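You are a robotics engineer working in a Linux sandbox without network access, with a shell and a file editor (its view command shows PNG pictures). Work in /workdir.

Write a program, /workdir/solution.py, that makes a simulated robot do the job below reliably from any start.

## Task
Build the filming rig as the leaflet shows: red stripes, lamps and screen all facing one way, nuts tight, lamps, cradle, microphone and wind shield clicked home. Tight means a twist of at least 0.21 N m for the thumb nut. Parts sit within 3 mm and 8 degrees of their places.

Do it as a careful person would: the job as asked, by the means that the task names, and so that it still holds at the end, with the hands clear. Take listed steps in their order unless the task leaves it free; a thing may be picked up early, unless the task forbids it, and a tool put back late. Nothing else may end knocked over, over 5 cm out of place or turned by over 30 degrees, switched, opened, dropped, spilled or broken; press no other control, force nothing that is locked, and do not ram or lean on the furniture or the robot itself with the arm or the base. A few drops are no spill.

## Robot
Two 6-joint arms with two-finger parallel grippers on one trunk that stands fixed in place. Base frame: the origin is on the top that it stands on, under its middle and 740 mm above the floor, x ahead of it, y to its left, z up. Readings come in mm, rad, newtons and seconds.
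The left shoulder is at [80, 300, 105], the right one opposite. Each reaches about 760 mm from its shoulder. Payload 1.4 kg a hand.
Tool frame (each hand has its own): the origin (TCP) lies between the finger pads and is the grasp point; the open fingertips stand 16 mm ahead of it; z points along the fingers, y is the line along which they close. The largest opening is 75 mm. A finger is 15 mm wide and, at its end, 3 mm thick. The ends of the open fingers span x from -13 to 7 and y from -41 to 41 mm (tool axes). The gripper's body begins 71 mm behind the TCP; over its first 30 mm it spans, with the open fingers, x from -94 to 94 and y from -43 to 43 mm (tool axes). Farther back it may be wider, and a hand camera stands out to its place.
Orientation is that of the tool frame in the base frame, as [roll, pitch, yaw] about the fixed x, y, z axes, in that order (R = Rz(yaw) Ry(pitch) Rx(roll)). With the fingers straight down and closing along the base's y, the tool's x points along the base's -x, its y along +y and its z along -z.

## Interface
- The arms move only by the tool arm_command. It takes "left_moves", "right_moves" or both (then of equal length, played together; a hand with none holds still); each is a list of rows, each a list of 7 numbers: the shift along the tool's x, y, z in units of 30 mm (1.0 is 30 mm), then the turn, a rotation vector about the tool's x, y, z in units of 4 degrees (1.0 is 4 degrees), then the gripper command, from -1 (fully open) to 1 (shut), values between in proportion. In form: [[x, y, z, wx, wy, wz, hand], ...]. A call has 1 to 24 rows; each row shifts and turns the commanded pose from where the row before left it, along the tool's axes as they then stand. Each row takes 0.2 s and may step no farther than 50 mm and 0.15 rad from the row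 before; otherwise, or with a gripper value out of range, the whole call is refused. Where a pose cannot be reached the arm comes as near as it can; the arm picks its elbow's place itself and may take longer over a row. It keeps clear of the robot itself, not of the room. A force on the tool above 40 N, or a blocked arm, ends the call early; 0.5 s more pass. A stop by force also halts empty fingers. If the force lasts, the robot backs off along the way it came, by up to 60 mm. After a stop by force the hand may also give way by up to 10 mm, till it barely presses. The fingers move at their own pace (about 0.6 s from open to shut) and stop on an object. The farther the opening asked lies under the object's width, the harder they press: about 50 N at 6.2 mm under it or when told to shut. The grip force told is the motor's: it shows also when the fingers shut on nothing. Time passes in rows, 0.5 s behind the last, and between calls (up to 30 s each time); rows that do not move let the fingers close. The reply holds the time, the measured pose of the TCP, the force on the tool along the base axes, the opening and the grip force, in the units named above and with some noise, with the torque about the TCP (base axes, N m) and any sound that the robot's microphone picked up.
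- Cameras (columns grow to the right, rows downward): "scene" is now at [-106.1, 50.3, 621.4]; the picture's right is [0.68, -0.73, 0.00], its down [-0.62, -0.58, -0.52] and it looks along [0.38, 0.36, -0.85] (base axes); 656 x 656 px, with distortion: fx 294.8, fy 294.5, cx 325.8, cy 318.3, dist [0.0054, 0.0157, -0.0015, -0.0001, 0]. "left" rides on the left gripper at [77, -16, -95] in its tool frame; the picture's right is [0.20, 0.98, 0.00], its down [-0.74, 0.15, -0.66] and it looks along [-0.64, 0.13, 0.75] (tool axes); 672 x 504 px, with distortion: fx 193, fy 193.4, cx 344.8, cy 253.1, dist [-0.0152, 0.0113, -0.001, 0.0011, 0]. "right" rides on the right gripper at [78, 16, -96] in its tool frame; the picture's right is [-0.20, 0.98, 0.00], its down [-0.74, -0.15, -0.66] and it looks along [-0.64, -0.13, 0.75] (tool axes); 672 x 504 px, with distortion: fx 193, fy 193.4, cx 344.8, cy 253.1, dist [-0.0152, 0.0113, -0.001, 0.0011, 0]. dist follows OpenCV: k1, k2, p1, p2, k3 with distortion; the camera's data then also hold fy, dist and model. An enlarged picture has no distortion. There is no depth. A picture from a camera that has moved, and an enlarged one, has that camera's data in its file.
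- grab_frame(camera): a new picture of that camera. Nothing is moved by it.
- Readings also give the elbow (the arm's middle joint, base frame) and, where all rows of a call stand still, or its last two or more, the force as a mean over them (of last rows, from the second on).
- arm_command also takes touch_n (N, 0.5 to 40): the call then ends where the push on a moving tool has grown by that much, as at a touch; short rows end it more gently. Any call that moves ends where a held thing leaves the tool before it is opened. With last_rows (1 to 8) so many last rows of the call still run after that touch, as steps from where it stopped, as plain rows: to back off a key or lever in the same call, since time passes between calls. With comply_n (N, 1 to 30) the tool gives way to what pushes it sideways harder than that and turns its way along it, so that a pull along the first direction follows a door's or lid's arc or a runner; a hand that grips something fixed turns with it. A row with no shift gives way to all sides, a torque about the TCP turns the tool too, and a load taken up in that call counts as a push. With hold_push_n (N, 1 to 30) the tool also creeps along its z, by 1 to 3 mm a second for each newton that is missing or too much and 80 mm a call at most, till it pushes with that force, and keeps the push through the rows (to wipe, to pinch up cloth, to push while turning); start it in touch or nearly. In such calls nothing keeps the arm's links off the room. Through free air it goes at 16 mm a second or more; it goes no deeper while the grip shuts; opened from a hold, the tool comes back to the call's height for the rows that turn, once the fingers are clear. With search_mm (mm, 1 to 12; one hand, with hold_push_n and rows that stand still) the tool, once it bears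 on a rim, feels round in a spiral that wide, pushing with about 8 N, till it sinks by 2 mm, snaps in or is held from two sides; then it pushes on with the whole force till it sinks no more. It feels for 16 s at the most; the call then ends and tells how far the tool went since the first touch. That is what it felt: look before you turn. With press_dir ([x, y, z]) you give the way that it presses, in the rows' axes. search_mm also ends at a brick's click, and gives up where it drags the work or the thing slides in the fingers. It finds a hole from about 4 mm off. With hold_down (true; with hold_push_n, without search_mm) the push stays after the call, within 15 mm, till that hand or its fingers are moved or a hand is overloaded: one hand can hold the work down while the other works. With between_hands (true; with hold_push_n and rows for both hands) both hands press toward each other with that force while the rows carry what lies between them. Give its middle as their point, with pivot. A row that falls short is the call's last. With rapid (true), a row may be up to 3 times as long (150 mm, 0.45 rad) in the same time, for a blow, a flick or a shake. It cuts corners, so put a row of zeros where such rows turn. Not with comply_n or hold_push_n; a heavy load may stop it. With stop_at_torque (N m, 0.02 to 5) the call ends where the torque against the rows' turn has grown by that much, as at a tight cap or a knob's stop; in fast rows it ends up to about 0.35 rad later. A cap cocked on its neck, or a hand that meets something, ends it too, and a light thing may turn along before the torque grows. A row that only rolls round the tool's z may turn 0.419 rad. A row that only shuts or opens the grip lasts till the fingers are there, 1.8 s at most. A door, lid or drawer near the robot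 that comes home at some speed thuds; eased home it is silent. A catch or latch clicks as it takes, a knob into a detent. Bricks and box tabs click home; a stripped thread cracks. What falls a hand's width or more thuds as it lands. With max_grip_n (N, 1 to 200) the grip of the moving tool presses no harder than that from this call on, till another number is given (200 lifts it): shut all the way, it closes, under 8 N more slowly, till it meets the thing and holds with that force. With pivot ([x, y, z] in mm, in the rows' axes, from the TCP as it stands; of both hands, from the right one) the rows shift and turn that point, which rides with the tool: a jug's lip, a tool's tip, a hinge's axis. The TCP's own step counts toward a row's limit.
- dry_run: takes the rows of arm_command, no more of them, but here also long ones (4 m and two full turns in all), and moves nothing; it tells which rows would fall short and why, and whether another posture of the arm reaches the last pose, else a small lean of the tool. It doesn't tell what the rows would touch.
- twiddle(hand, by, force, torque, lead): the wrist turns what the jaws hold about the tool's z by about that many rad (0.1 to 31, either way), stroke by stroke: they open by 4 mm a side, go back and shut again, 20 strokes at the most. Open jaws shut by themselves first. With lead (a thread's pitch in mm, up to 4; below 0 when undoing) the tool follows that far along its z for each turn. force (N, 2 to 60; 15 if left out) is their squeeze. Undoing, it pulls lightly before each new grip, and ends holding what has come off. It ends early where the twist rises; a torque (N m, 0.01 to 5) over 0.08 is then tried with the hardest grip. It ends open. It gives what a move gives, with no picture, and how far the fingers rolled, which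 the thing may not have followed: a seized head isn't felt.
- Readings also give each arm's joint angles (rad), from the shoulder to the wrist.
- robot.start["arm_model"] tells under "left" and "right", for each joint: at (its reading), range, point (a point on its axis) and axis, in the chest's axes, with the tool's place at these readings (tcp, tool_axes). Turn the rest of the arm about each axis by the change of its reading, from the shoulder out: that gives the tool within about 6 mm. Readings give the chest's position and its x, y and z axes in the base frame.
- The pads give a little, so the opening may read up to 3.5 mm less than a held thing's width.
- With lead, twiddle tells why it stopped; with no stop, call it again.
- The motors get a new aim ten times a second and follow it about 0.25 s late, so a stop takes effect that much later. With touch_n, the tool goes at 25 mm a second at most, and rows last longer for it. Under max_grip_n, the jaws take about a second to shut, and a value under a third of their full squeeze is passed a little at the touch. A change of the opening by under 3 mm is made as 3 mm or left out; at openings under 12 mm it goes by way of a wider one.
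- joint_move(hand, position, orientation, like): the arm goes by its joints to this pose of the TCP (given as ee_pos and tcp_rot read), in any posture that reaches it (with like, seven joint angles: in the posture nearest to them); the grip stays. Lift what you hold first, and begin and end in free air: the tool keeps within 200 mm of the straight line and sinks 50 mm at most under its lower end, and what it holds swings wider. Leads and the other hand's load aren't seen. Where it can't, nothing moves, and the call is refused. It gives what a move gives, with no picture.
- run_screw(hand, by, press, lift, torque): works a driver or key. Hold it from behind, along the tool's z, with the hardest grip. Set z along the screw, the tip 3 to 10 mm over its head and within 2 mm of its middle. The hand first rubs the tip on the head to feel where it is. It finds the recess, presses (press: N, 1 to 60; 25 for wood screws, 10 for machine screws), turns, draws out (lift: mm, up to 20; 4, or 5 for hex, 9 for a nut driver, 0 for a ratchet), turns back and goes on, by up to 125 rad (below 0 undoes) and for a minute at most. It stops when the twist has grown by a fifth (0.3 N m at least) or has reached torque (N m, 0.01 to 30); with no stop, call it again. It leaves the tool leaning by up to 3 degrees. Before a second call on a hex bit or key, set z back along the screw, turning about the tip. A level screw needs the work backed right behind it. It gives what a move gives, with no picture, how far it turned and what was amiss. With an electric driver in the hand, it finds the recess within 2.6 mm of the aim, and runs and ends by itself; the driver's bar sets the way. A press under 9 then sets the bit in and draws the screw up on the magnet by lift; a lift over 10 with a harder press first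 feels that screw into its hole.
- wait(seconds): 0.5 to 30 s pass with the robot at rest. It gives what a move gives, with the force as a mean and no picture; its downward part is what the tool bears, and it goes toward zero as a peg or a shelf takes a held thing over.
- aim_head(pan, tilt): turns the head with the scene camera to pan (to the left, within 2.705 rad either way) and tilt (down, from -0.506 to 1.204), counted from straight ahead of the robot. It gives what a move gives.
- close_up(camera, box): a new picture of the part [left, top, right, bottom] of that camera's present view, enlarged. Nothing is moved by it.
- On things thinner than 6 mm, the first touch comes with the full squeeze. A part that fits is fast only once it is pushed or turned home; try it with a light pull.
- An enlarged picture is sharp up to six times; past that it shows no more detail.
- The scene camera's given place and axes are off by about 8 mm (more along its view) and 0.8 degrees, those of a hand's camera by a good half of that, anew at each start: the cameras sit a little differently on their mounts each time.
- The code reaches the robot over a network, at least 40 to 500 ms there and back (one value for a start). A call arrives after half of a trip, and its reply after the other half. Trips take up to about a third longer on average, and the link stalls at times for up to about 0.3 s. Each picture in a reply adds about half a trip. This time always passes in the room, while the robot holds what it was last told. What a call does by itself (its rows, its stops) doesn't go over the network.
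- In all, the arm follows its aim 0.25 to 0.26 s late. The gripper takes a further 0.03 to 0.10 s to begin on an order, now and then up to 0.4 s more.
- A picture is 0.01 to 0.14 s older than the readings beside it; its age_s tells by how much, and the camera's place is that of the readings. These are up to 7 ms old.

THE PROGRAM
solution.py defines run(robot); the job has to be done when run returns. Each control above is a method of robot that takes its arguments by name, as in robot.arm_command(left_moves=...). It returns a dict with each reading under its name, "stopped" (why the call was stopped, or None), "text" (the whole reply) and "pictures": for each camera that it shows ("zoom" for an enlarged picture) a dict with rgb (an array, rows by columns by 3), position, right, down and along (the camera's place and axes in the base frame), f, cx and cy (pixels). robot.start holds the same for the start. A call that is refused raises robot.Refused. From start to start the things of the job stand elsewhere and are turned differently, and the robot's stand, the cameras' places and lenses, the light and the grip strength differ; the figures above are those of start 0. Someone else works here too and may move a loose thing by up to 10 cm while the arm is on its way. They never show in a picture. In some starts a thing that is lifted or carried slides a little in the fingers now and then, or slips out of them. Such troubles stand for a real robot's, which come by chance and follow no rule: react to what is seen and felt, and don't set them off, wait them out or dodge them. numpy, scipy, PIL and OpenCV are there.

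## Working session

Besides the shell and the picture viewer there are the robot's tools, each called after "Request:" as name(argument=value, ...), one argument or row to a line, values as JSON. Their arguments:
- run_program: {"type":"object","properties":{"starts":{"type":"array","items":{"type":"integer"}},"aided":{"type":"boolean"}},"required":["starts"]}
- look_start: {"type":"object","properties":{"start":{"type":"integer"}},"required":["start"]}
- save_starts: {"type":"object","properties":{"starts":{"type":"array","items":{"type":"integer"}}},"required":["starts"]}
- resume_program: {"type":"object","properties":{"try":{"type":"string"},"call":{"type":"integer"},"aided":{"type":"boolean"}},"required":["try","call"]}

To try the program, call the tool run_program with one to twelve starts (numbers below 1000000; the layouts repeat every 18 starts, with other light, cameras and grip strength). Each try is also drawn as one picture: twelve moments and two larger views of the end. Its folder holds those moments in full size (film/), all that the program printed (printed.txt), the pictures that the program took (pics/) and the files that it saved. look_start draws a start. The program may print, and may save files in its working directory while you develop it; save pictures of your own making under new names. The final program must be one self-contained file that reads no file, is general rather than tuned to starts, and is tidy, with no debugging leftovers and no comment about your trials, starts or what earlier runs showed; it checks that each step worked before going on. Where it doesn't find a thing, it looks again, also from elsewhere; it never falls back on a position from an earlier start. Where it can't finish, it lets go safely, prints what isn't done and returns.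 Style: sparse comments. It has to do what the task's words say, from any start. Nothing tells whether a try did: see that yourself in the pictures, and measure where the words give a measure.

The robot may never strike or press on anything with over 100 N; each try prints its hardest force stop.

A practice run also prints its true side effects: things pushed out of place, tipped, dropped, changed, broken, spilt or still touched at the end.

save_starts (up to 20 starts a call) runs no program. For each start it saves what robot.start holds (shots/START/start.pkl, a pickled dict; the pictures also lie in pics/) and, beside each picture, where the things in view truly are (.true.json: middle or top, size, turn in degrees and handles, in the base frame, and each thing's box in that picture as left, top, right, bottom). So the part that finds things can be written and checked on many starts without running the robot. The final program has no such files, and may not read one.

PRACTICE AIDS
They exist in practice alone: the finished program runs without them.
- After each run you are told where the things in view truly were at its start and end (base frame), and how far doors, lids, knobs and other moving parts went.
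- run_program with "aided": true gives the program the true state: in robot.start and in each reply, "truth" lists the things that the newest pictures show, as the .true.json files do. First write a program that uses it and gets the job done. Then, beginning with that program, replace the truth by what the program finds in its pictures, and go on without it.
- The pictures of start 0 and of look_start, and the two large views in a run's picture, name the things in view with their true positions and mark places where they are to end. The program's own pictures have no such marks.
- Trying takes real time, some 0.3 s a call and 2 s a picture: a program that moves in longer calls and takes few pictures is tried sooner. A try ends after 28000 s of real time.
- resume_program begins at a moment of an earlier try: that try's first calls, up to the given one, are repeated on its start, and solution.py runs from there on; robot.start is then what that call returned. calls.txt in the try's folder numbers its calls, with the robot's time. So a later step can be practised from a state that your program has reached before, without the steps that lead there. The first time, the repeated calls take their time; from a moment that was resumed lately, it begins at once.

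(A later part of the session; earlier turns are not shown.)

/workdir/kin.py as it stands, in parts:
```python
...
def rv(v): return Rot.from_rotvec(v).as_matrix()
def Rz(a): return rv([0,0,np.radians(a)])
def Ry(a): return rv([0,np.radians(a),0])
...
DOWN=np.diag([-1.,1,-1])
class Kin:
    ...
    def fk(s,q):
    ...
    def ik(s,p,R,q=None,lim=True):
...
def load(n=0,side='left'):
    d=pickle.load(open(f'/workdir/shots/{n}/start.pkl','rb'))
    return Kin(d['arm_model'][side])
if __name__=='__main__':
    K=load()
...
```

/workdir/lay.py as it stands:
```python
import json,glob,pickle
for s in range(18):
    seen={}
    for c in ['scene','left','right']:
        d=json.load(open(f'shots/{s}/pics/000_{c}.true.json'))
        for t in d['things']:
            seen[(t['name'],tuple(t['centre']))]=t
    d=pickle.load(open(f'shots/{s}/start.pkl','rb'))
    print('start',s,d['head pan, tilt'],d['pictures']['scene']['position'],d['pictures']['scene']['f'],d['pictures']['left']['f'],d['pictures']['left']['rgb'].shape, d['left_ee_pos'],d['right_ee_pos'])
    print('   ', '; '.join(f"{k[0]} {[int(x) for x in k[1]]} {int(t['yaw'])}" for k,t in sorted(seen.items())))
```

View /workdir/pics/leafB.png

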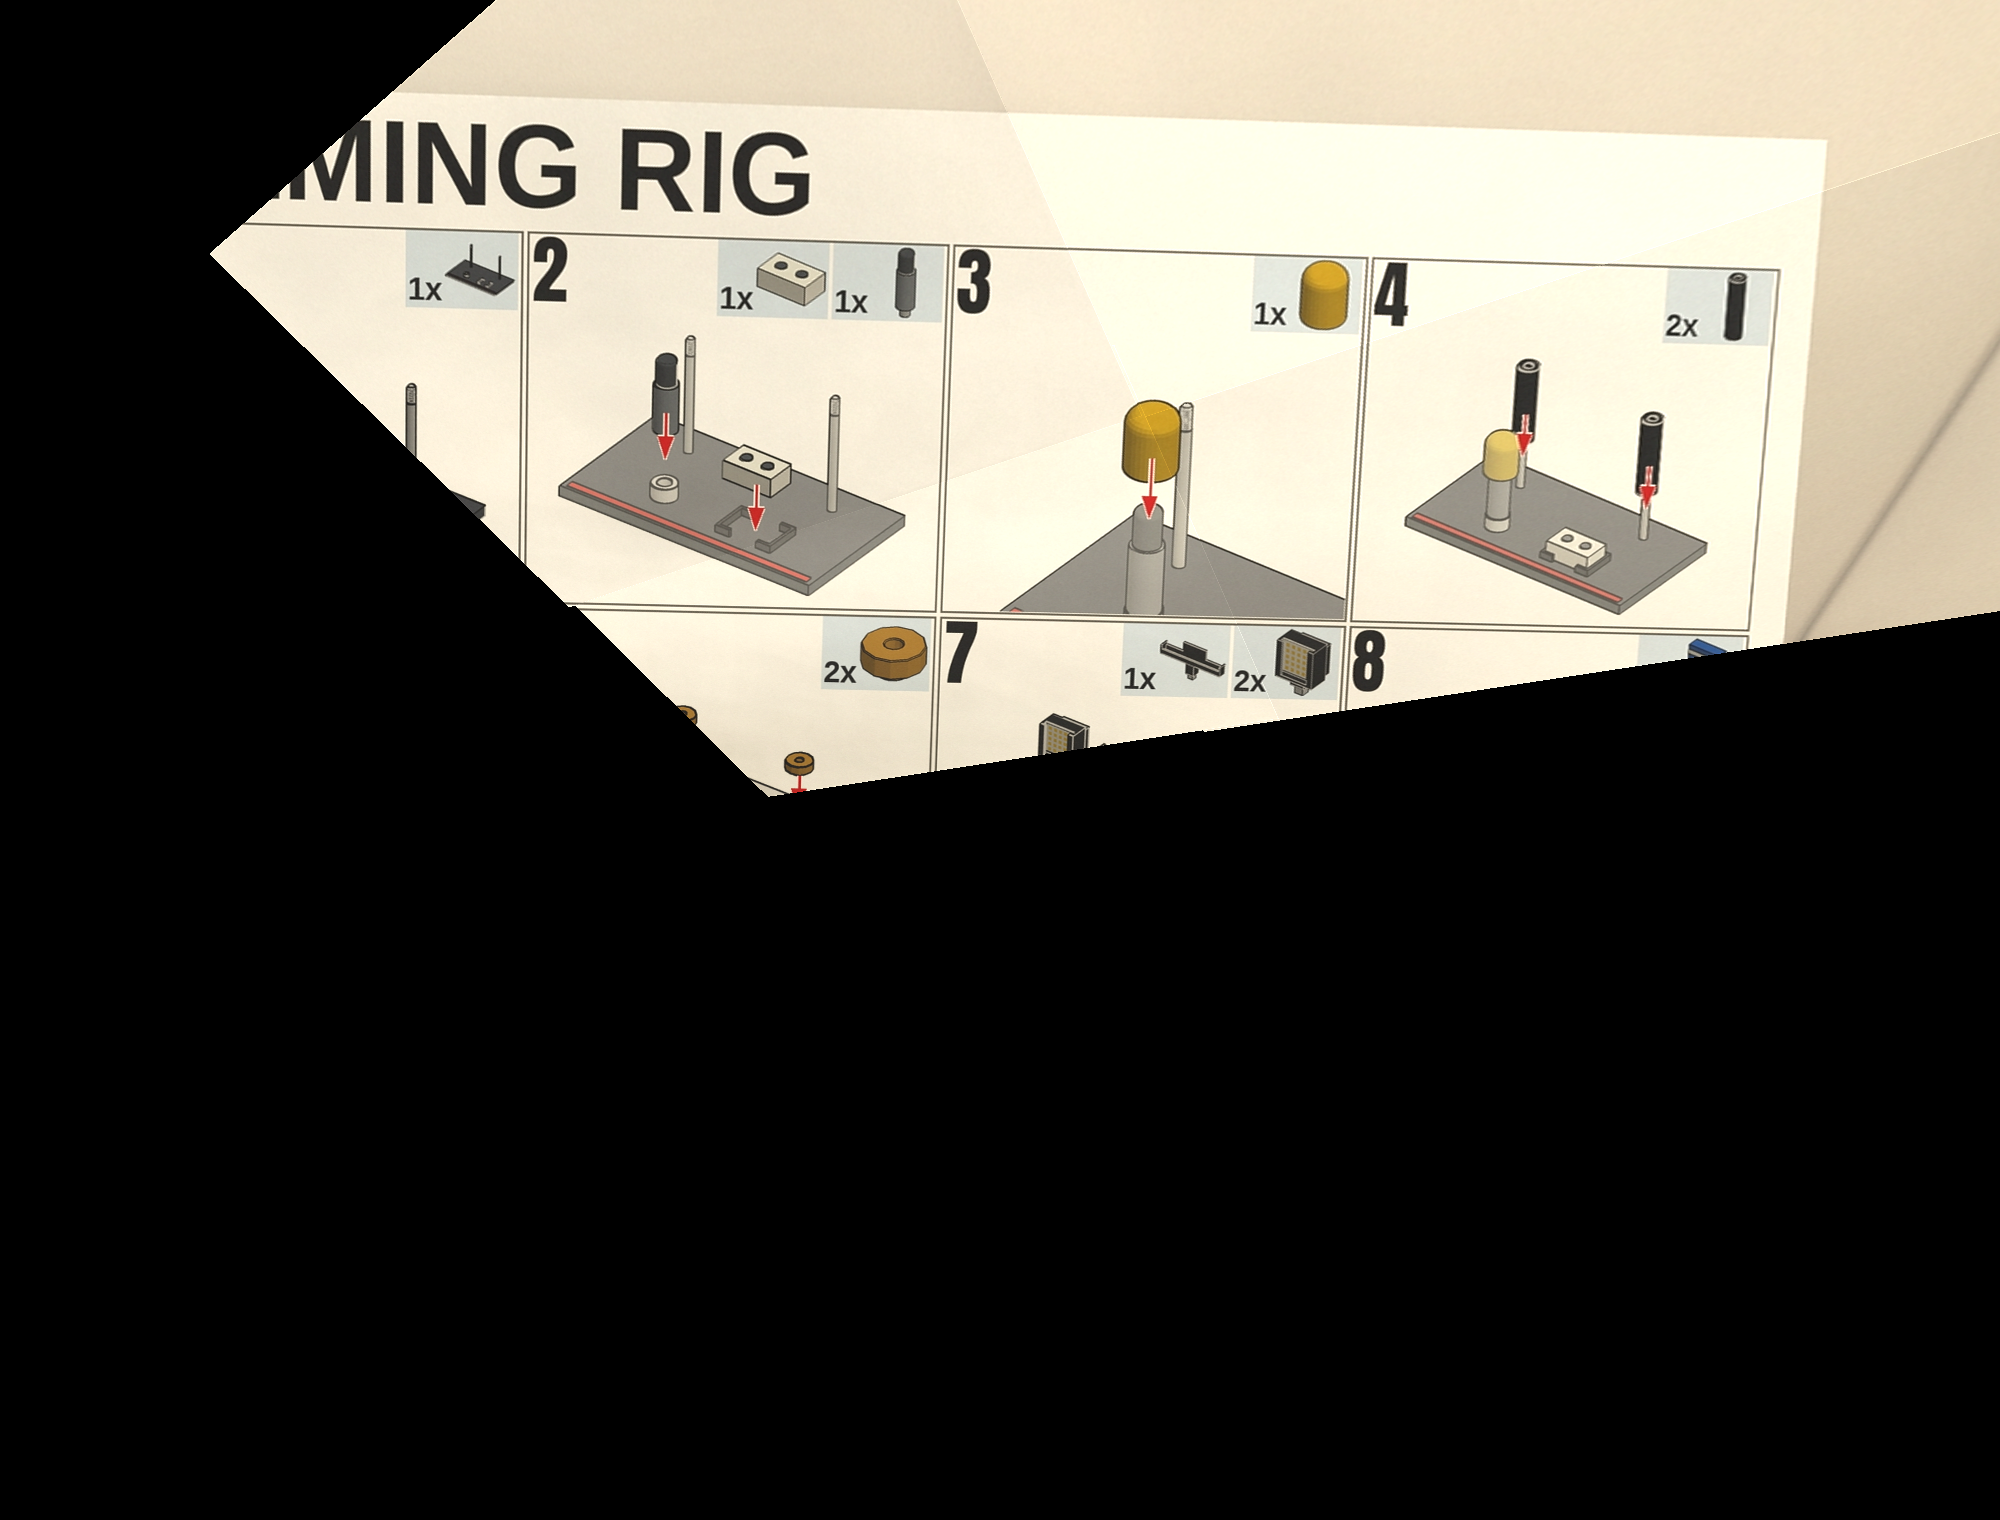

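View /workdir/pics/leafA.png

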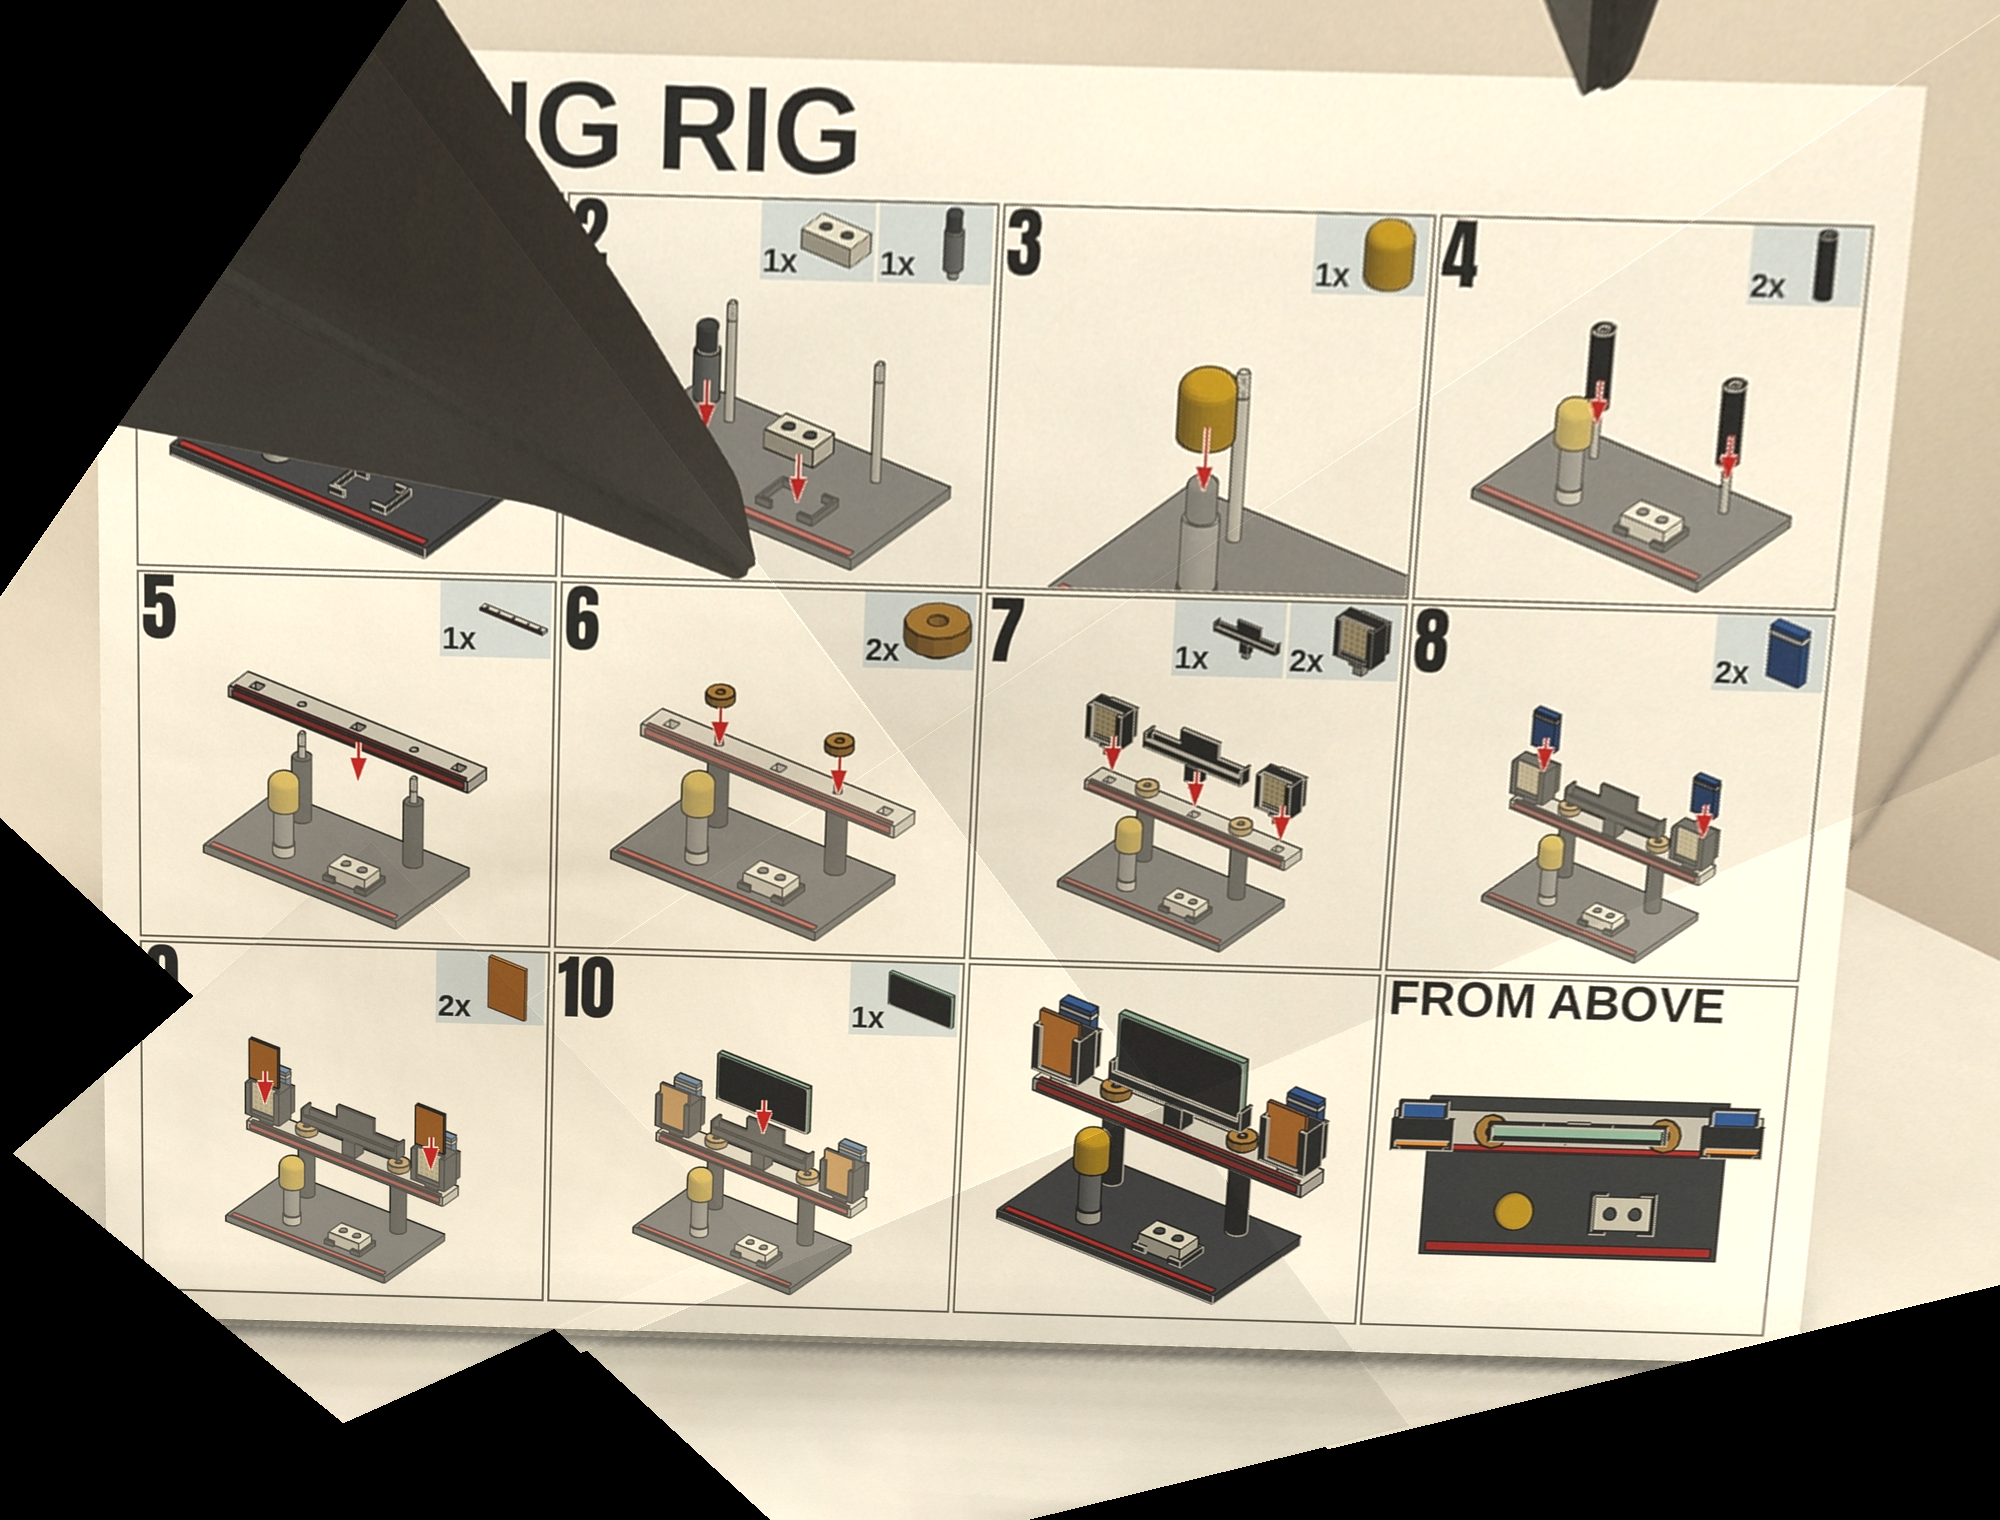

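```bash
cd /workdir
cat > solution.py <<'E'
import sys; sys.path.insert(0,'/workdir')
from kin import *
import cv2
def run(robot):
    np.set_printoptions(precision=2,suppress=True,linewidth=150)
    def pose(r): return np.array(r['left_ee_pos']),Rot.from_euler('xyz',r['left_tcp_rot']).as_matrix()
    def show(t,r):
        print(t,r['time_s'],r['left_ee_pos'],r['left_tcp_rot'],r['left_force'],r['left_joint angles'],r['stopped'],list(r['pictures']))
    show('s',robot.start)
    for i in range(3):
        show('zero',robot.arm_command(left_moves=[[0,0,0,0,0,0,-1]]))
    show('up30',robot.arm_command(left_moves=[[0,0,-1,0,0,0,-1]]))
    for ax in range(3):
      for sg in (1,-1):
        for i in range(7):
            v=[0]*6;v[ax]=sg/30
            show(f'ax{ax} {sg}',robot.arm_command(left_moves=[v+[-1]]))
    r=robot.dry_run(left_moves=[[0,0,-3,0,0,0,-1]]);print(r['text'])
    r=robot.dry_run(left_moves=[[0,0,0,0,0,0,-1]]);print(r['text'],r.keys())
    r=robot.wait(seconds=2);show('w',r);print(r['text'])
E
```

```text
(no output)
```

Request:
run_program(
  starts=[1],
)

```text
start 1: the program ran to its end; ended at 56 s after 49 calls; force stops 0; side effects: none; picture: runs/007_start1/film.png
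truly, at the start (base frame, mm): rig base middle [240.0, 400.0, 61.0], turned 90.0 degrees; cross bar middle [393.0, 385.0, 7.0], turned 97.0 degrees; spacer tube middle [262.0, 719.0, 44.0], turned 65.0 degrees; battery pack middle [193.0, 36.0, 31.0], turned 83.0 degrees; warm filter middle [242.0, 30.0, 35.0], turned 83.0 degrees; spacer tube middle [288.0, 775.0, 44.0], turned 65.0 degrees; battery pack middle [205.0, 132.0, 31.0], turned 83.0 degrees; warm filter middle [255.0, 125.0, 35.0], turned 83.0 degrees; smartphone middle [158.0, 767.0, 40.0], turned 65.0 degrees; shutter remote middle [426.0, 133.0, 9.0], turned 88.0 degrees; thumb nut middle [304.0, 571.0, 8.0], turned 108.0 degrees; video lamp middle [129.0, 44.0, 44.0], turned 83.0 degrees; thumb nut middle [422.0, 617.0, 8.0], turned 104.0 degrees; video lamp middle [142.0, 140.0, 44.0], turned 83.0 degrees; phone cradle middle [208.0, 744.0, 45.0], turned 65.0 degrees; stick microphone middle [236.0, 662.0, 49.0], turned 65.0 degrees
truly, at the end (base frame, mm): rig base middle [240.0, 400.0, 61.0], turned 90.0 degrees; cross bar middle [393.0, 385.0, 7.0], turned 97.0 degrees; spacer tube middle [262.0, 719.0, 44.0], turned 65.0 degrees; battery pack middle [193.0, 36.0, 31.0], turned 83.0 degrees; warm filter middle [242.0, 30.0, 35.0], turned 83.0 degrees; spacer tube middle [288.0, 775.0, 44.0], turned 65.0 degrees; battery pack middle [205.0, 132.0, 31.0], turned 83.0 degrees; warm filter middle [255.0, 125.0, 35.0], turned 83.0 degrees; smartphone middle [158.0, 767.0, 40.0], turned 65.0 degrees; shutter remote middle [426.0, 133.0, 9.0], turned 88.0 degrees; thumb nut middle [304.0, 571.0, 8.0], turned 108.0 degrees; video lamp middle [129.0, 44.0, 44.0], turned 83.0 degrees; thumb nut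 middle [422.0, 617.0, 8.0], turned 104.0 degrees; video lamp middle [142.0, 140.0, 44.0], turned 83.0 degrees; phone cradle middle [208.0, 744.0, 45.0], turned 65.0 degrees; stick microphone middle [236.0, 662.0, 49.0], turned 65.0 degrees
1, 0.0, 0.2] [0.003, 0.456, 0.0, 1.22, 1.482, 1.564, 0.003] None []
ax2 1 42.9 [398.2, 297.4, 135.2] [-3.135, -0.017, 3.142] [0.5, 0.9, -0.1] [0.003, 0.456, 0.0, 1.227, 1.477, 1.564, 0.003] None []
ax2 1 44.0 [398.6, 297.1, 134.1] [-3.135, -0.016, 3.142] [1.0, 1.1, 0.0] [0.003, 0.456, 0.0, 1.23, 1.471, 1.564, 0.003] None []
ax2 -1 45.2 [398.1, 297.4, 133.5] [-3.135, -0.019, -3.141] [-1.6, -0.5, -0.3] [0.003, 0.456, 0.0, 1.23, 1.473, 1.564, 0.003] None []
ax2 -1 46.3 [397.7, 297.0, 133.8] [-3.135, -0.021, -3.141] [-3.6, -0.2, -2.0] [0.005, 0.456, 0.0, 1.23, 1.477, 1.564, 0.003] None []
ax2 -1 47.4 [398.8, 298.3, 135.6] [-3.135, -0.014, -3.14] [-3.0, -0.2, -2.0] [0.002, 0.456, 0.0, 1.223, 1.477, 1.564, 0.003] None []
ax2 -1 48.6 [399.9, 297.0, 137.8] [-3.135, -0.009, 3.142] [-1.3, 0.2, -0.8] [0.003, 0.456, 0.0, 1.215, 1.48, 1.564, 0.003] None []
ax2 -1 49.7 [399.4, 297.4, 138.5] [-3.135, -0.011, 3.142] [-1.7, 0.2, -0.1] [0.003, 0.456, 0.0, 1.213, 1.484, 1.564, 0.003] None []
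ax2 -1 50.8 [399.8, 297.7, 140.6] [-3.135, -0.007, 3.142] [-1.4, -0.1, -0.6] [0.003, 0.456, 0.0, 1.203, 1.491, 1.564, 0.003] None []
ax2 -1 52.0 [399.6, 297.0, 140.8] [-3.135, -0.007, 3.142] [0.1, -0.5, -0.1] [0.005, 0.456, 0.0, 1.203, 1.492, 1.564, 0.005] None []
left hand would fall short: row 1 (row 1: joint 4 at its end (1 is at the shoulder); short by 81.0 mm and 0.0 rad; no clear posture reaches the last pose from here; it does with the tool turned by [0.367, -0.367, 0.0] rad about the base axes)
every row is in reach dict_keys(['stopped', 'text', 'every row is in reach', 'pictures'])
w 55.7 [399.7, 297.3, 140.7] [-3.135, -0.007, 3.142] [0.1, 0.4, -1.0] [0.003, 0.456, 0.0, 1.201, 1.491, 1.564, 0.003] None []
time_s: 55.7
left_ee_pos: [399.7, 297.3, 140.7]
left_tcp_rot: [-3.135, -0.007, 3.142]
left_force: [0.1, 0.4, -1.0]
left_mean force: [-0.68, -0.03, -0.32]
left_torque: [-0.02, -0.07, -0.04]
left_finger_gap: 75.0
left_grasp_force: 0.1
left_joint angles: [0.003, 0.456, 0.0, 1.201, 1.491, 1.564, 0.003]
left_elbow: [196.1, 299.2, 342.1]
right_ee_pos: [398.8, -296.2, 117.2]
right_tcp_rot: [3.136, -0.028, 3.141]
right_force: [0.0, 0.1, 0.1]
right_mean force: [-0.01, -0.08, 0.05]
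right_torque: [0.01, 0.0, -0.01]
right_finger_gap: 75.0
right_grasp_force: 0.1
right_joint angles: [0.007, 0.463, 0.0, 1.29, 1.419, 1.564, 0.007]
right_elbow: [198.0, -299.0, 341.0]
chest position: [0.1, 0.0, 105.1]
chest axes: [[1.0, 0.0, 0.0], [0.0, 1.0, 0.0], [0.0, 0.0, 1.0]]
head pan, tilt: [0.483, 0.918]
```

```bash
cd /workdir; head -40 runs/007_start1/printed.txt | cut -c1-150
```

```text
s 0.0 [399.3, 296.4, 110.6] [-3.135, -0.012, -3.14] [0.6, -0.3, -0.5] [0.007, 0.447, 0.0, 1.335, 1.372, 1.564, 0.007] None ['scene', 'right', 'left']
zero 1.0 [399.4, 296.3, 110.6] [-3.135, -0.012, -3.141] [0.2, 0.8, -0.7] [0.007, 0.447, 0.0, 1.335, 1.372, 1.564, 0.007] None []
zero 2.1 [399.4, 296.3, 110.6] [-3.135, -0.012, -3.141] [0.1, -0.1, 0.1] [0.007, 0.447, 0.0, 1.335, 1.372, 1.564, 0.007] None []
zero 3.2 [399.4, 296.3, 110.6] [-3.135, -0.012, -3.141] [-0.1, 0.4, -0.6] [0.007, 0.447, 0.0, 1.335, 1.372, 1.564, 0.007] None []
up30 4.3 [399.0, 296.0, 141.6] [-3.134, -0.003, 3.141] [-3.7, 0.0, -2.2] [0.007, 0.45, 0.0, 1.206, 1.489, 1.564, 0.009] None []
ax0 1 5.5 [399.5, 296.8, 141.6] [-3.134, -0.001, -3.14] [-2.9, 0.4, -0.3] [0.005, 0.45, 0.0, 1.206, 1.487, 1.564, 0.007] None []
ax0 1 6.6 [399.2, 296.5, 141.6] [-3.134, -0.003, -3.14] [-0.7, 0.0, 0.5] [0.007, 0.45, 0.0, 1.206, 1.489, 1.564, 0.007] None []
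ax0 1 7.8 [397.6, 296.5, 140.0] [-3.134, -0.01, -3.139] [1.3, -0.6, 0.0] [0.007, 0.45, 0.0, 1.213, 1.489, 1.564, 0.007] None []
ax0 1 8.9 [396.1, 296.2, 138.8] [-3.135, -0.017, -3.142] [0.9, 0.1, 0.8] [0.007, 0.449, 0.0, 1.222, 1.489, 1.564, 0.007] None []
ax0 1 10.0 [394.8, 296.1, 138.5] [-3.135, -0.019, -3.14] [0.3, 0.2, 0.4] [0.007, 0.445, 0.0, 1.229, 1.489, 1.564, 0.007] None []
ax0 1 11.2 [393.7, 296.1, 139.3] [-3.135, -0.019, 3.142] [3.8, 0.1, 1.5] [0.007, 0.44, 0.0, 1.234, 1.487, 1.564, 0.009] None []
ax0 1 12.3 [391.6, 296.4, 139.7] [-3.135, -0.021, -3.14] [1.1, -0.4, 0.1] [0.007, 0.435, 0.0, 1.239, 1.489, 1.564, 0.007] None []
ax0 -1 13.4 [391.7, 296.5, 139.6] [-3.135, -0.021, -3.14] [1.6, 1.0, 1.4] [0.007, 0.435, 0.0, 1.239, 1.489, 1.564, 0.007] None []
ax0 -1 14.6 [391.9, 296.6, 139.9] [-3.135, -0.021, -3.14] [-2.4, 1.1, -0.6] [0.005, 0.435, 0.0, 1.237, 1.491, 1.564, 0.007] None []
ax0 -1 15.7 [394.0, 295.7, 141.4] [-3.135, -0.012, -3.141] [-0.8, -0.6, 0.3] [0.009, 0.436, 0.0, 1.229, 1.489, 1.564, 0.009] None []
ax0 -1 16.8 [396.3, 296.3, 142.2] [-3.135, -0.007, -3.14] [3.3, 0.0, 1.0] [0.007, 0.44, 0.0, 1.22, 1.489, 1.564, 0.007] None []
ax0 -1 17.9 [396.7, 295.9, 141.7] [-3.135, -0.009, 3.142] [-1.1, -0.2, -0.2] [0.007, 0.445, 0.0, 1.213, 1.492, 1.564, 0.009] None []
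ax0 -1 19.1 [397.5, 295.2, 141.5] [-3.134, -0.011, 3.139] [-4.5, 0.6, -2.6] [0.01, 0.449, 0.0, 1.21, 1.492, 1.564, 0.009] None []
ax0 -1 20.2 [398.6, 296.1, 141.4] [-3.135, -0.007, -3.142] [-1.7, -0.7, 0.5] [0.007, 0.45, 0.0, 1.206, 1.492, 1.564, 0.007] None []
ax1 1 21.4 [399.7, 296.7, 141.4] [-3.134, -0.006, -3.14] [-0.6, 0.1, -0.4] [0.005, 0.454, 0.0, 1.201, 1.492, 1.564, 0.007] None []
ax1 1 22.5 [399.1, 297.6, 141.6] [-3.135, -0.007, -3.138] [-1.6, 0.0, -0.2] [0.003, 0.454, 0.0, 1.201, 1.494, 1.564, 0.005] None []
ax1 1 23.6 [399.6, 299.0, 141.3] [-3.135, -0.007, -3.138] [-1.4, -0.5, -0.8] [0.0, 0.456, 0.0, 1.201, 1.494, 1.564, 0.003] None []
ax1 1 24.8 [399.7, 299.8, 141.5] [-3.135, -0.005, -3.138] [1.3, 0.3, 0.9] [-0.003, 0.454, 0.0, 1.201, 1.492, 1.564, 0.0] None []
ax1 1 25.9 [399.4, 301.0, 141.1] [-3.135, -0.007, -3.138] [-1.0, 1.2, 0.0] [-0.005, 0.456, 0.0, 1.201, 1.494, 1.564, -0.002] None []
ax1 1 27.0 [399.2, 302.3, 141.3] [-3.135, -0.007, -3.138] [-2.3, -0.7, -0.5] [-0.009, 0.456, 0.0, 1.201, 1.494, 1.564, -0.005] None []
ax1 1 28.2 [399.2, 302.2, 141.3] [-3.135, -0.007, -3.138] [-1.0, 0.8, -0.1] [-0.009, 0.456, 0.0, 1.201, 1.494, 1.564, -0.005] None []
ax1 -1 29.3 [399.3, 302.2, 141.3] [-3.135, -0.007, -3.138] [0.2, -0.2, 0.5] [-0.009, 0.456, 0.0, 1.201, 1.494, 1.564, -0.005] None []
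ax1 -1 30.4 [399.3, 301.8, 141.3] [-3.135, -0.007, -3.14] [-1.3, -0.2, -0.6] [-0.007, 0.456, 0.0, 1.201, 1.494, 1.564, -0.005] None []
ax1 -1 31.6 [399.6, 300.7, 142.1] [-3.135, -0.007, 3.141] [-2.3, 0.2, -1.1] [-0.003, 0.456, 0.0, 1.196, 1.497, 1.564, -0.005] None []
ax1 -1 32.7 [400.1, 300.2, 142.2] [-3.134, -0.005, 3.141] [1.3, 0.3, -0.2] [-0.003, 0.456, 0.0, 1.196, 1.494, 1.564, -0.003] None []
ax1 -1 33.8 [400.0, 299.8, 142.1] [-3.134, -0.005, 3.141] [-0.8, 0.1, -0.3] [-0.002, 0.456, 0.0, 1.196, 1.496, 1.564, -0.003] None []
ax1 -1 35.0 [399.8, 298.7, 141.7] [-3.134, -0.005, 3.139] [1.3, 0.1, 0.0] [0.0, 0.454, 0.0, 1.199, 1.494, 1.564, 0.0] None []
ax1 -1 36.1 [399.5, 298.9, 141.6] [-3.134, -0.007, 3.14] [0.7, 0.4, 1.3] [0.0, 0.456, 0.0, 1.199, 1.496, 1.564, 0.0] None []
ax2 1 37.2 [399.8, 298.4, 141.3] [-3.134, -0.007, 3.14] [-1.4, 0.7, -0.2] [0.002, 0.456, 0.0, 1.199, 1.494, 1.564, 0.0] None []
ax2 1 38.4 [399.1, 298.8, 139.9] [-3.135, -0.011, -3.141] [-2.5, 0.1, -0.9] [0.0, 0.456, 0.0, 1.204, 1.492, 1.564, 0.0] None []
ax2 1 39.5 [399.1, 297.9, 139.2] [-3.135, -0.011, -3.141] [-0.3, 0.4, 0.1] [0.003, 0.456, 0.0, 1.208, 1.489, 1.564, 0.002] None []
ax2 1 40.6 [399.1, 297.0, 137.5] [-3.135, -0.012, -3.141] [0.8, -0.2, 1.7] [0.005, 0.456, 0.0, 1.216, 1.482, 1.564, 0.005] None []
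ax2 1 41.8 [398.3, 297.4, 136.5] [-3.135, -0.016, 3.142] [0.1, 0.0, 0.2] [0.003, 0.456, 0.0, 1.22, 1.482, 1.564, 0.003] None []
ax2 1 42.9 [398.2, 297.4, 135.2] [-3.135, -0.017, 3.142] [0.5, 0.9, -0.1] [0.003, 0.456, 0.0, 1.227, 1.477, 1.564, 0.003] None []
ax2 1 44.0 [398.6, 297.1, 134.1] [-3.135, -0.016, 3.142] [1.0, 1.1, 0.0] [0.003, 0.456, 0.0, 1.23, 1.471, 1.564, 0.003] None []
```

```bash
cd /workdir; cat > devlib.py <<'E'
from kin import *
import pickle, cv2
np.set_printoptions(precision=2,suppress=True,linewidth=170)
def logR(R): return Rot.from_matrix(R).as_rotvec()
def ori(az,tilt,roll=0): return Rz(az)@Ry(-tilt)@Rz(roll)@DOWN
class Dev:
    def __init__(s,robot,start=None):
        s.r=robot; s.last=robot.start
        s.K=Kin(robot.start['arm_model']['left']) if 'arm_model' in robot.start else load(start)
        s.cp,s.cR=s.pose(); s.g=-1; s.log=[]; s.truth={}
    def pose(s): return np.array(s.last['left_ee_pos']),Rot.from_euler('xyz',s.last['left_tcp_rot']).as_matrix()
    def q(s): return np.array(s.last['left_joint angles'])[[0,1,3,4,5,6]]
    def rows(s,poses,**kw):
        rows=[]
        for p,R in poses:
            rows.append(list(s.cR.T@(p-s.cp)/30)+list(logR(s.cR.T@R)/np.radians(4))+[s.g]); s.cp,s.cR=p,R
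        for i in range(0,len(rows),24):
            s.last=s.r.arm_command(left_moves=rows[i:i+24],**kw)
            if s.last['stopped']:
                print('STOP',s.last['stopped']); s.cp,s.cR=s.pose(); break
        return s.last
    def jmove(s,p,R):
        q0,_,_=s.K.ik(s.cp,s.cR,s.q()); q1,e,m=s.K.ik(np.array(p,float),R,q0)
        if e>.1 or m.min()<0: print('unreachable',p,q1,e); return False
        n=1
        while True:
            P=[s.K.fk(q0+(q1-q0)*i/n)[:2] for i in range(n+1)]
            if all(np.linalg.norm(a[0]-b[0])<40 and np.linalg.norm(logR(a[1].T@b[1]))<.14 for a,b in zip(P,P[1:])): break
            n+=1
        s.rows(P[1:]); return True
    def line(s,p,R=None,step=20,**kw):
        p=np.array(p,float);R=s.cR if R is None else R
        w=logR(s.cR.T@R);n=int(max(1,np.ceil(np.linalg.norm(p-s.cp)/step),np.ceil(np.linalg.norm(w)/.1)))
        return s.rows([(s.cp+(p-s.cp)*i/n,s.cR@rv(w*i/n)) for i in range(1,n+1)],**kw)
    def grip(s,g,**kw):
        s.g=g; return s.rows([(s.cp,s.cR)],**kw)
    def snap(s,tag='',box=None,cam='left'):
        r=s.r.grab_frame(camera=cam) if box is None else s.r.close_up(camera=cam,box=[int(round(b)) for b in box])
        p=dict(r['pictures'][cam if box is None else 'zoom']); p['tag']=tag; p['cam']=cam; p['box']=box
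        p['read']={k:v for k,v in s.last.items() if k not in('pictures','text','truth')}; p['truth']=r.get('truth'); p['cmd']=(s.cp,s.cR)
        s.log.append(p); return p
    def zoom(s,X,half,tag=''):
        p,R=s.pose(); c=p+R@[77,-16,-95]
        ax=np.array([[.2,.98,0],[-.74,.15,-.66],[-.64,.13,.75]])
        d=ax@R.T@(np.array(X)-c); u=d[0]/d[2]*193+344.8; v=d[1]/d[2]*193+253.1; h=max(56,half*193/d[2])
        u=np.clip(u,h,672-h);v=np.clip(v,h*.75,504-h*.75)
        return s.snap(tag,[u-h,v-h*.75,u+h,v+h*.75])
    def save(s,n='log.pkl'): pickle.dump(s.log,open(n,'wb'))
def az(p): return np.degrees(np.arctan2(p[1]-300,p[0]-60))
E
cat > solution.py <<'E'
import sys; sys.path.insert(0,'/workdir')
from devlib import *
def run(robot):
    D=Dev(robot)
    D.snap('start')
    D.line([380,300,210],ori(0,20))
    T={}
    for t in robot.start['truth']: T.setdefault(t['name'],[]).append(np.array(t['centre']))
    def view(p,tilt,roll,zs,tag):
        if D.jmove(p,ori(az(p),tilt,roll)):
            D.snap(tag)
            for X,h in zs: D.zoom(X,h,tag)
    B=T['rig base'][0]
    view([300,400,170],0,-20,[([275,350,15],40),([275,445,15],45),([200,320,110],25),([200,480,110],25)],'base1')
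    view([330,420,200],15,-20,[([240,400,10],170)],'base2')
    view([300,330,170],0,70,[([275,350,15],40),([200,320,110],25)],'base3')
    view([300,420,170],0,-100,[([275,350,15],40),([200,320,110],25)],'base4')
    C=T['cross bar'][0]
    view([400,390,140],0,-15,[(C,60),(C+[10,-110,0],70)],'bar')
    view([400,300,200],20,0,[],'via')
    L=T['video lamp']
    view([230,100,150],0,45,[(L[0],60),(L[1],60),(T['battery pack'][0],50),(T['warm filter'][0],50)],'lamp1')
    view([160,100,150],0,65,[(L[0],60),(L[1],60)],'lamp2')
    view([180,90,150],0,-30,[(L[0],60),(L[1],60),(T['battery pack'][0],50)],'lamp3')
    view([170,40,150],0,-50,[(L[0],60),(L[1],60),(T['battery pack'][0],50)],'lamp4')
    view([400,160,100],0,0,[(T['shutter remote'][0],45)],'rem')
    view([400,300,200],20,0,[],'via')
    view([350,580,130],0,-40,[(T['thumb nut'][0],30),(T['thumb nut'][1],30)],'nut')
    view([240,640,160],5,0,[(T['phone cradle'][0],100),(T['stick microphone'][0],60),(T['spacer tube'][0],60)],'tray1')
    view([230,670,160],10,100,[(T['phone cradle'][0],100),(T['stick microphone'][0],60),(T['spacer tube'][0],60)],'tray2')
    view([230,690,170],15,-85,[(T['phone cradle'][0],100),(T['smartphone'][0],100)],'tray3')
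    D.save()
E
```

```text
(no output)
```

Request:
run_program(
  starts=[1],
  aided=true,
)

```text
start 1: the program ran to its end; ended at 64 s after 55 calls; force stops 0; side effects: none; picture: runs/008_start1/film.png
truly, at the start (base frame, mm): rig base middle [240.0, 400.0, 61.0], turned 90.0 degrees; cross bar middle [393.0, 385.0, 7.0], turned 97.0 degrees; spacer tube middle [262.0, 719.0, 44.0], turned 65.0 degrees; battery pack middle [193.0, 36.0, 31.0], turned 83.0 degrees; warm filter middle [242.0, 30.0, 35.0], turned 83.0 degrees; spacer tube middle [288.0, 775.0, 44.0], turned 65.0 degrees; battery pack middle [205.0, 132.0, 31.0], turned 83.0 degrees; warm filter middle [255.0, 125.0, 35.0], turned 83.0 degrees; smartphone middle [158.0, 767.0, 40.0], turned 65.0 degrees; shutter remote middle [426.0, 133.0, 9.0], turned 88.0 degrees; thumb nut middle [304.0, 571.0, 8.0], turned 108.0 degrees; video lamp middle [129.0, 44.0, 44.0], turned 83.0 degrees; thumb nut middle [422.0, 617.0, 8.0], turned 104.0 degrees; video lamp middle [142.0, 140.0, 44.0], turned 83.0 degrees; phone cradle middle [208.0, 744.0, 45.0], turned 65.0 degrees; stick microphone middle [236.0, 662.0, 49.0], turned 65.0 degrees
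truly, at the end (base frame, mm): rig base middle [240.0, 400.0, 61.0], turned 90.0 degrees; cross bar middle [393.0, 385.0, 7.0], turned 97.0 degrees; spacer tube middle [262.0, 719.0, 44.0], turned 65.0 degrees; battery pack middle [193.0, 36.0, 31.0], turned 83.0 degrees; warm filter middle [242.0, 30.0, 35.0], turned 83.0 degrees; spacer tube middle [288.0, 775.0, 44.0], turned 65.0 degrees; battery pack middle [205.0, 132.0, 31.0], turned 83.0 degrees; warm filter middle [255.0, 125.0, 35.0], turned 83.0 degrees; smartphone middle [158.0, 767.0, 40.0], turned 65.0 degrees; shutter remote middle [426.0, 133.0, 9.0], turned 88.0 degrees; thumb nut middle [304.0, 571.0, 8.0], turned 108.0 degrees; video lamp middle [129.0, 44.0, 44.0], turned 83.0 degrees; thumb nut middle [422.0, 617.0, 8.0], turned 104.0 degrees; video lamp middle [142.0, 140.0, 44.0], turned 83.0 degrees; phone cradle middle [208.0, 744.0, 45.0], turned 65.0 degrees; stick microphone middle [236.0, 662.0, 49.0], turned 65.0 degrees
unreachable [350, 580, 130] [-0.7   0.72  0.82  1.6   1.57 -0.63] 0.0004374228806847534
unreachable [240, 640, 160] [-1.08  0.6   0.89  1.57  1.57 -0.  ] 0.0007984970775848971
unreachable [230, 690, 170] [-1.05  0.4   1.19  1.29  1.6   4.91] 0.00010741226899792541
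```

```bash
cd /workdir; cat > sheet.py <<'E'
import sys,pickle,cv2,numpy as np
def sheet(ims,out,cols=3,w=672,h=504,labels=None,gain=1.0):
    n=len(ims);rows=(n+cols-1)//cols
    W=np.zeros((rows*h,cols*w,3),np.uint8)
    for i,im in enumerate(ims):
        s=min(w/im.shape[1],h/im.shape[0])
        im=cv2.resize(im,None,fx=s,fy=s,interpolation=cv2.INTER_AREA if s<1 else cv2.INTER_CUBIC)[:h,:w]
        if gain!=1: im=(255*(im/255.)**(1/gain)).astype('u1')
        im=np.ascontiguousarray(im)
        if labels: cv2.putText(im,str(labels[i]),(4,16),0,.55,(255,255,0),1,cv2.LINE_AA)
        W[i//cols*h:i//cols*h+im.shape[0],i%cols*w:i%cols*w+im.shape[1]]=im
    cv2.imwrite(out,W[:,:,::-1])
if __name__=='__main__':
    L=pickle.load(open(sys.argv[1],'rb'))
    if len(sys.argv)==2:
        print([(i,p['tag'],'z' if p['box'] else '') for i,p in enumerate(L)])
    else:
        idx=[int(a) for a in sys.argv[2].split(',')]
        sheet([L[i]['rgb'] for i in idx],'pics/sheet.png',cols=int(sys.argv[3]) if len(sys.argv)>3 else 3,labels=[f"{i} {L[i]['tag']}" for i in idx],gain=1.4)
E
python3 sheet.py runs/008_start1/log.pkl; python3 sheet.py runs/008_start1/log.pkl 1,2,3,4,7,9
```

```text
[(0, 'start', ''), (1, 'base1', ''), (2, 'base1', 'z'), (3, 'base1', 'z'), (4, 'base1', 'z'), (5, 'base1', 'z'), (6, 'base2', ''), (7, 'base2', 'z'), (8, 'base3', ''), (9, 'base3', 'z'), (10, 'base3', 'z'), (11, 'base4', ''), (12, 'base4', 'z'), (13, 'base4', 'z'), (14, 'bar', ''), (15, 'bar', 'z'), (16, 'bar', 'z'), (17, 'via', ''), (18, 'lamp1', ''), (19, 'lamp1', 'z'), (20, 'lamp1', 'z'), (21, 'lamp1', 'z'), (22, 'lamp1', 'z'), (23, 'lamp2', ''), (24, 'lamp2', 'z'), (25, 'lamp2', 'z'), (26, 'lamp3', ''), (27, 'lamp3', 'z'), (28, 'lamp3', 'z'), (29, 'lamp3', 'z'), (30, 'lamp4', ''), (31, 'lamp4',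 'z'), (32, 'lamp4', 'z'), (33, 'lamp4', 'z'), (34, 'rem', ''), (35, 'rem', 'z'), (36, 'via', ''), (37, 'tray2', ''), (38, 'tray2', 'z'), (39, 'tray2', 'z'), (40, 'tray2', 'z')]
```

View /workdir/pics/sheet.png

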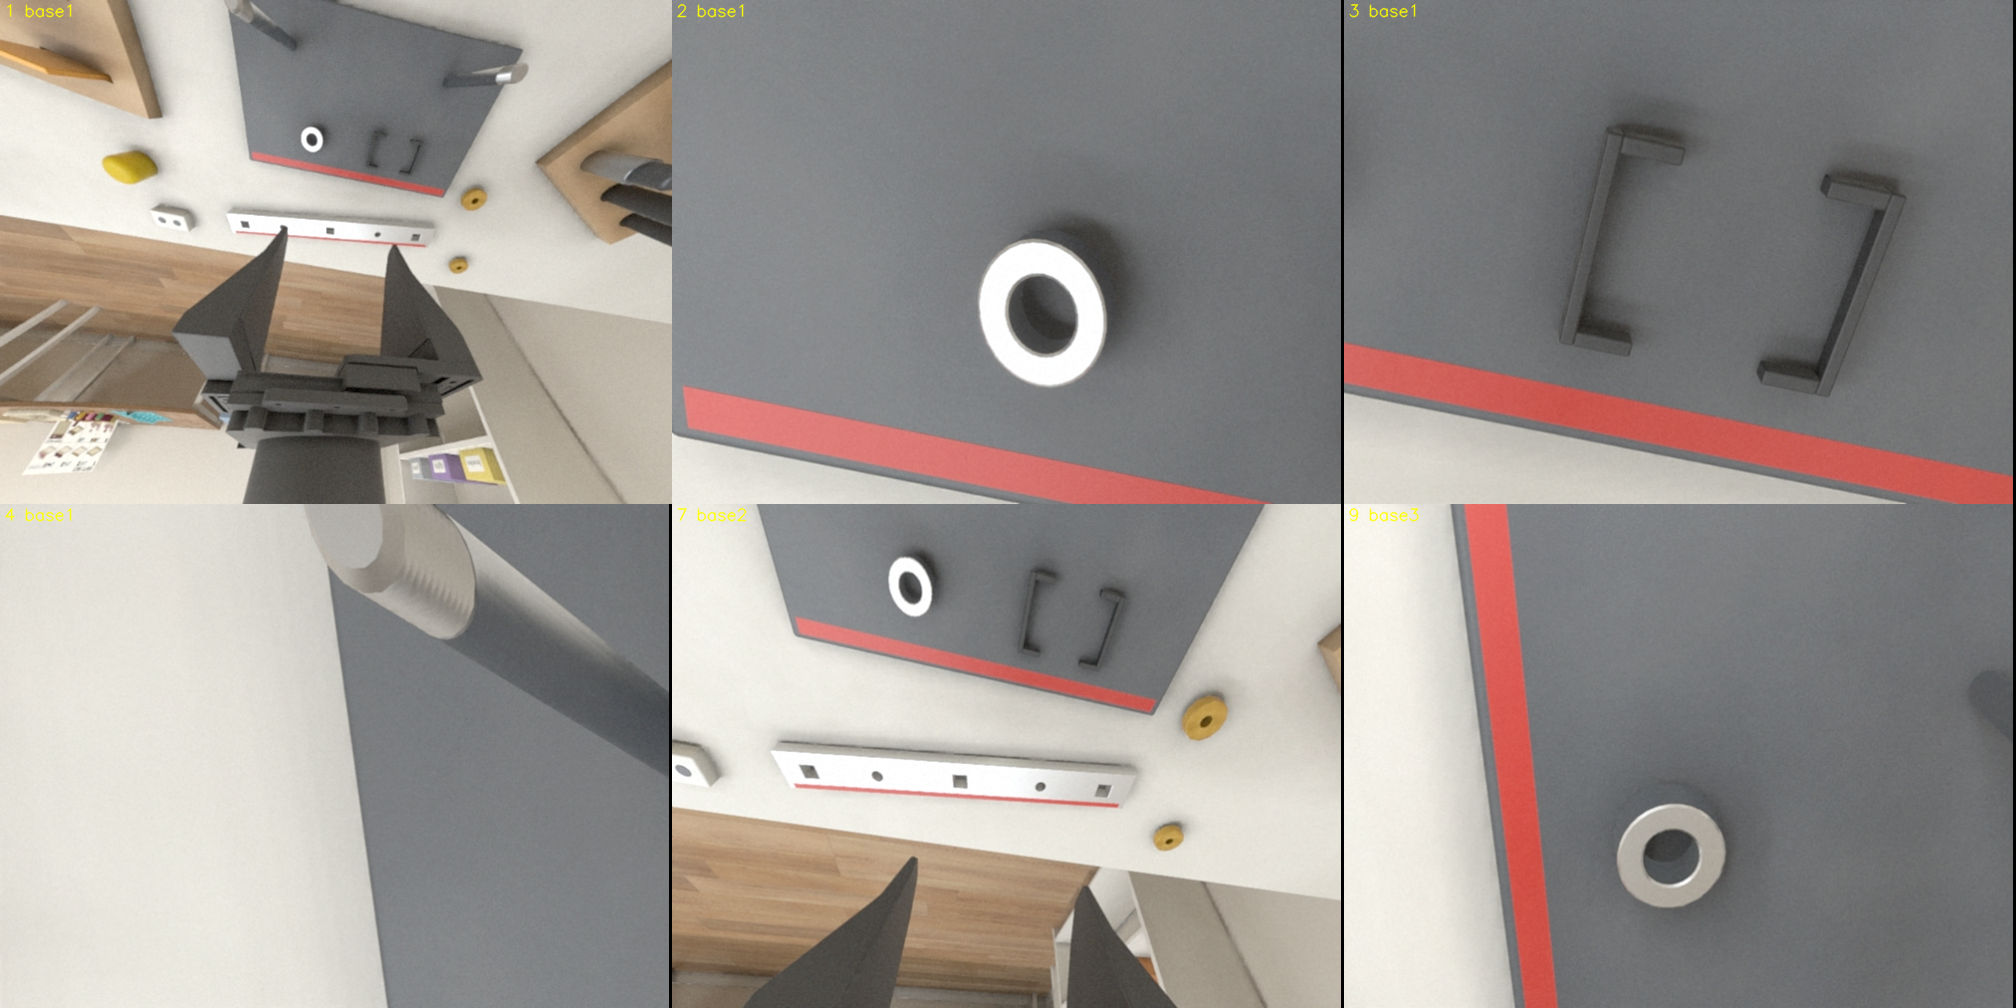

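```bash
cd /workdir; python3 sheet.py runs/008_start1/log.pkl 18,19,23,24,26,27,30,31,33
```

```text
(no output)
```

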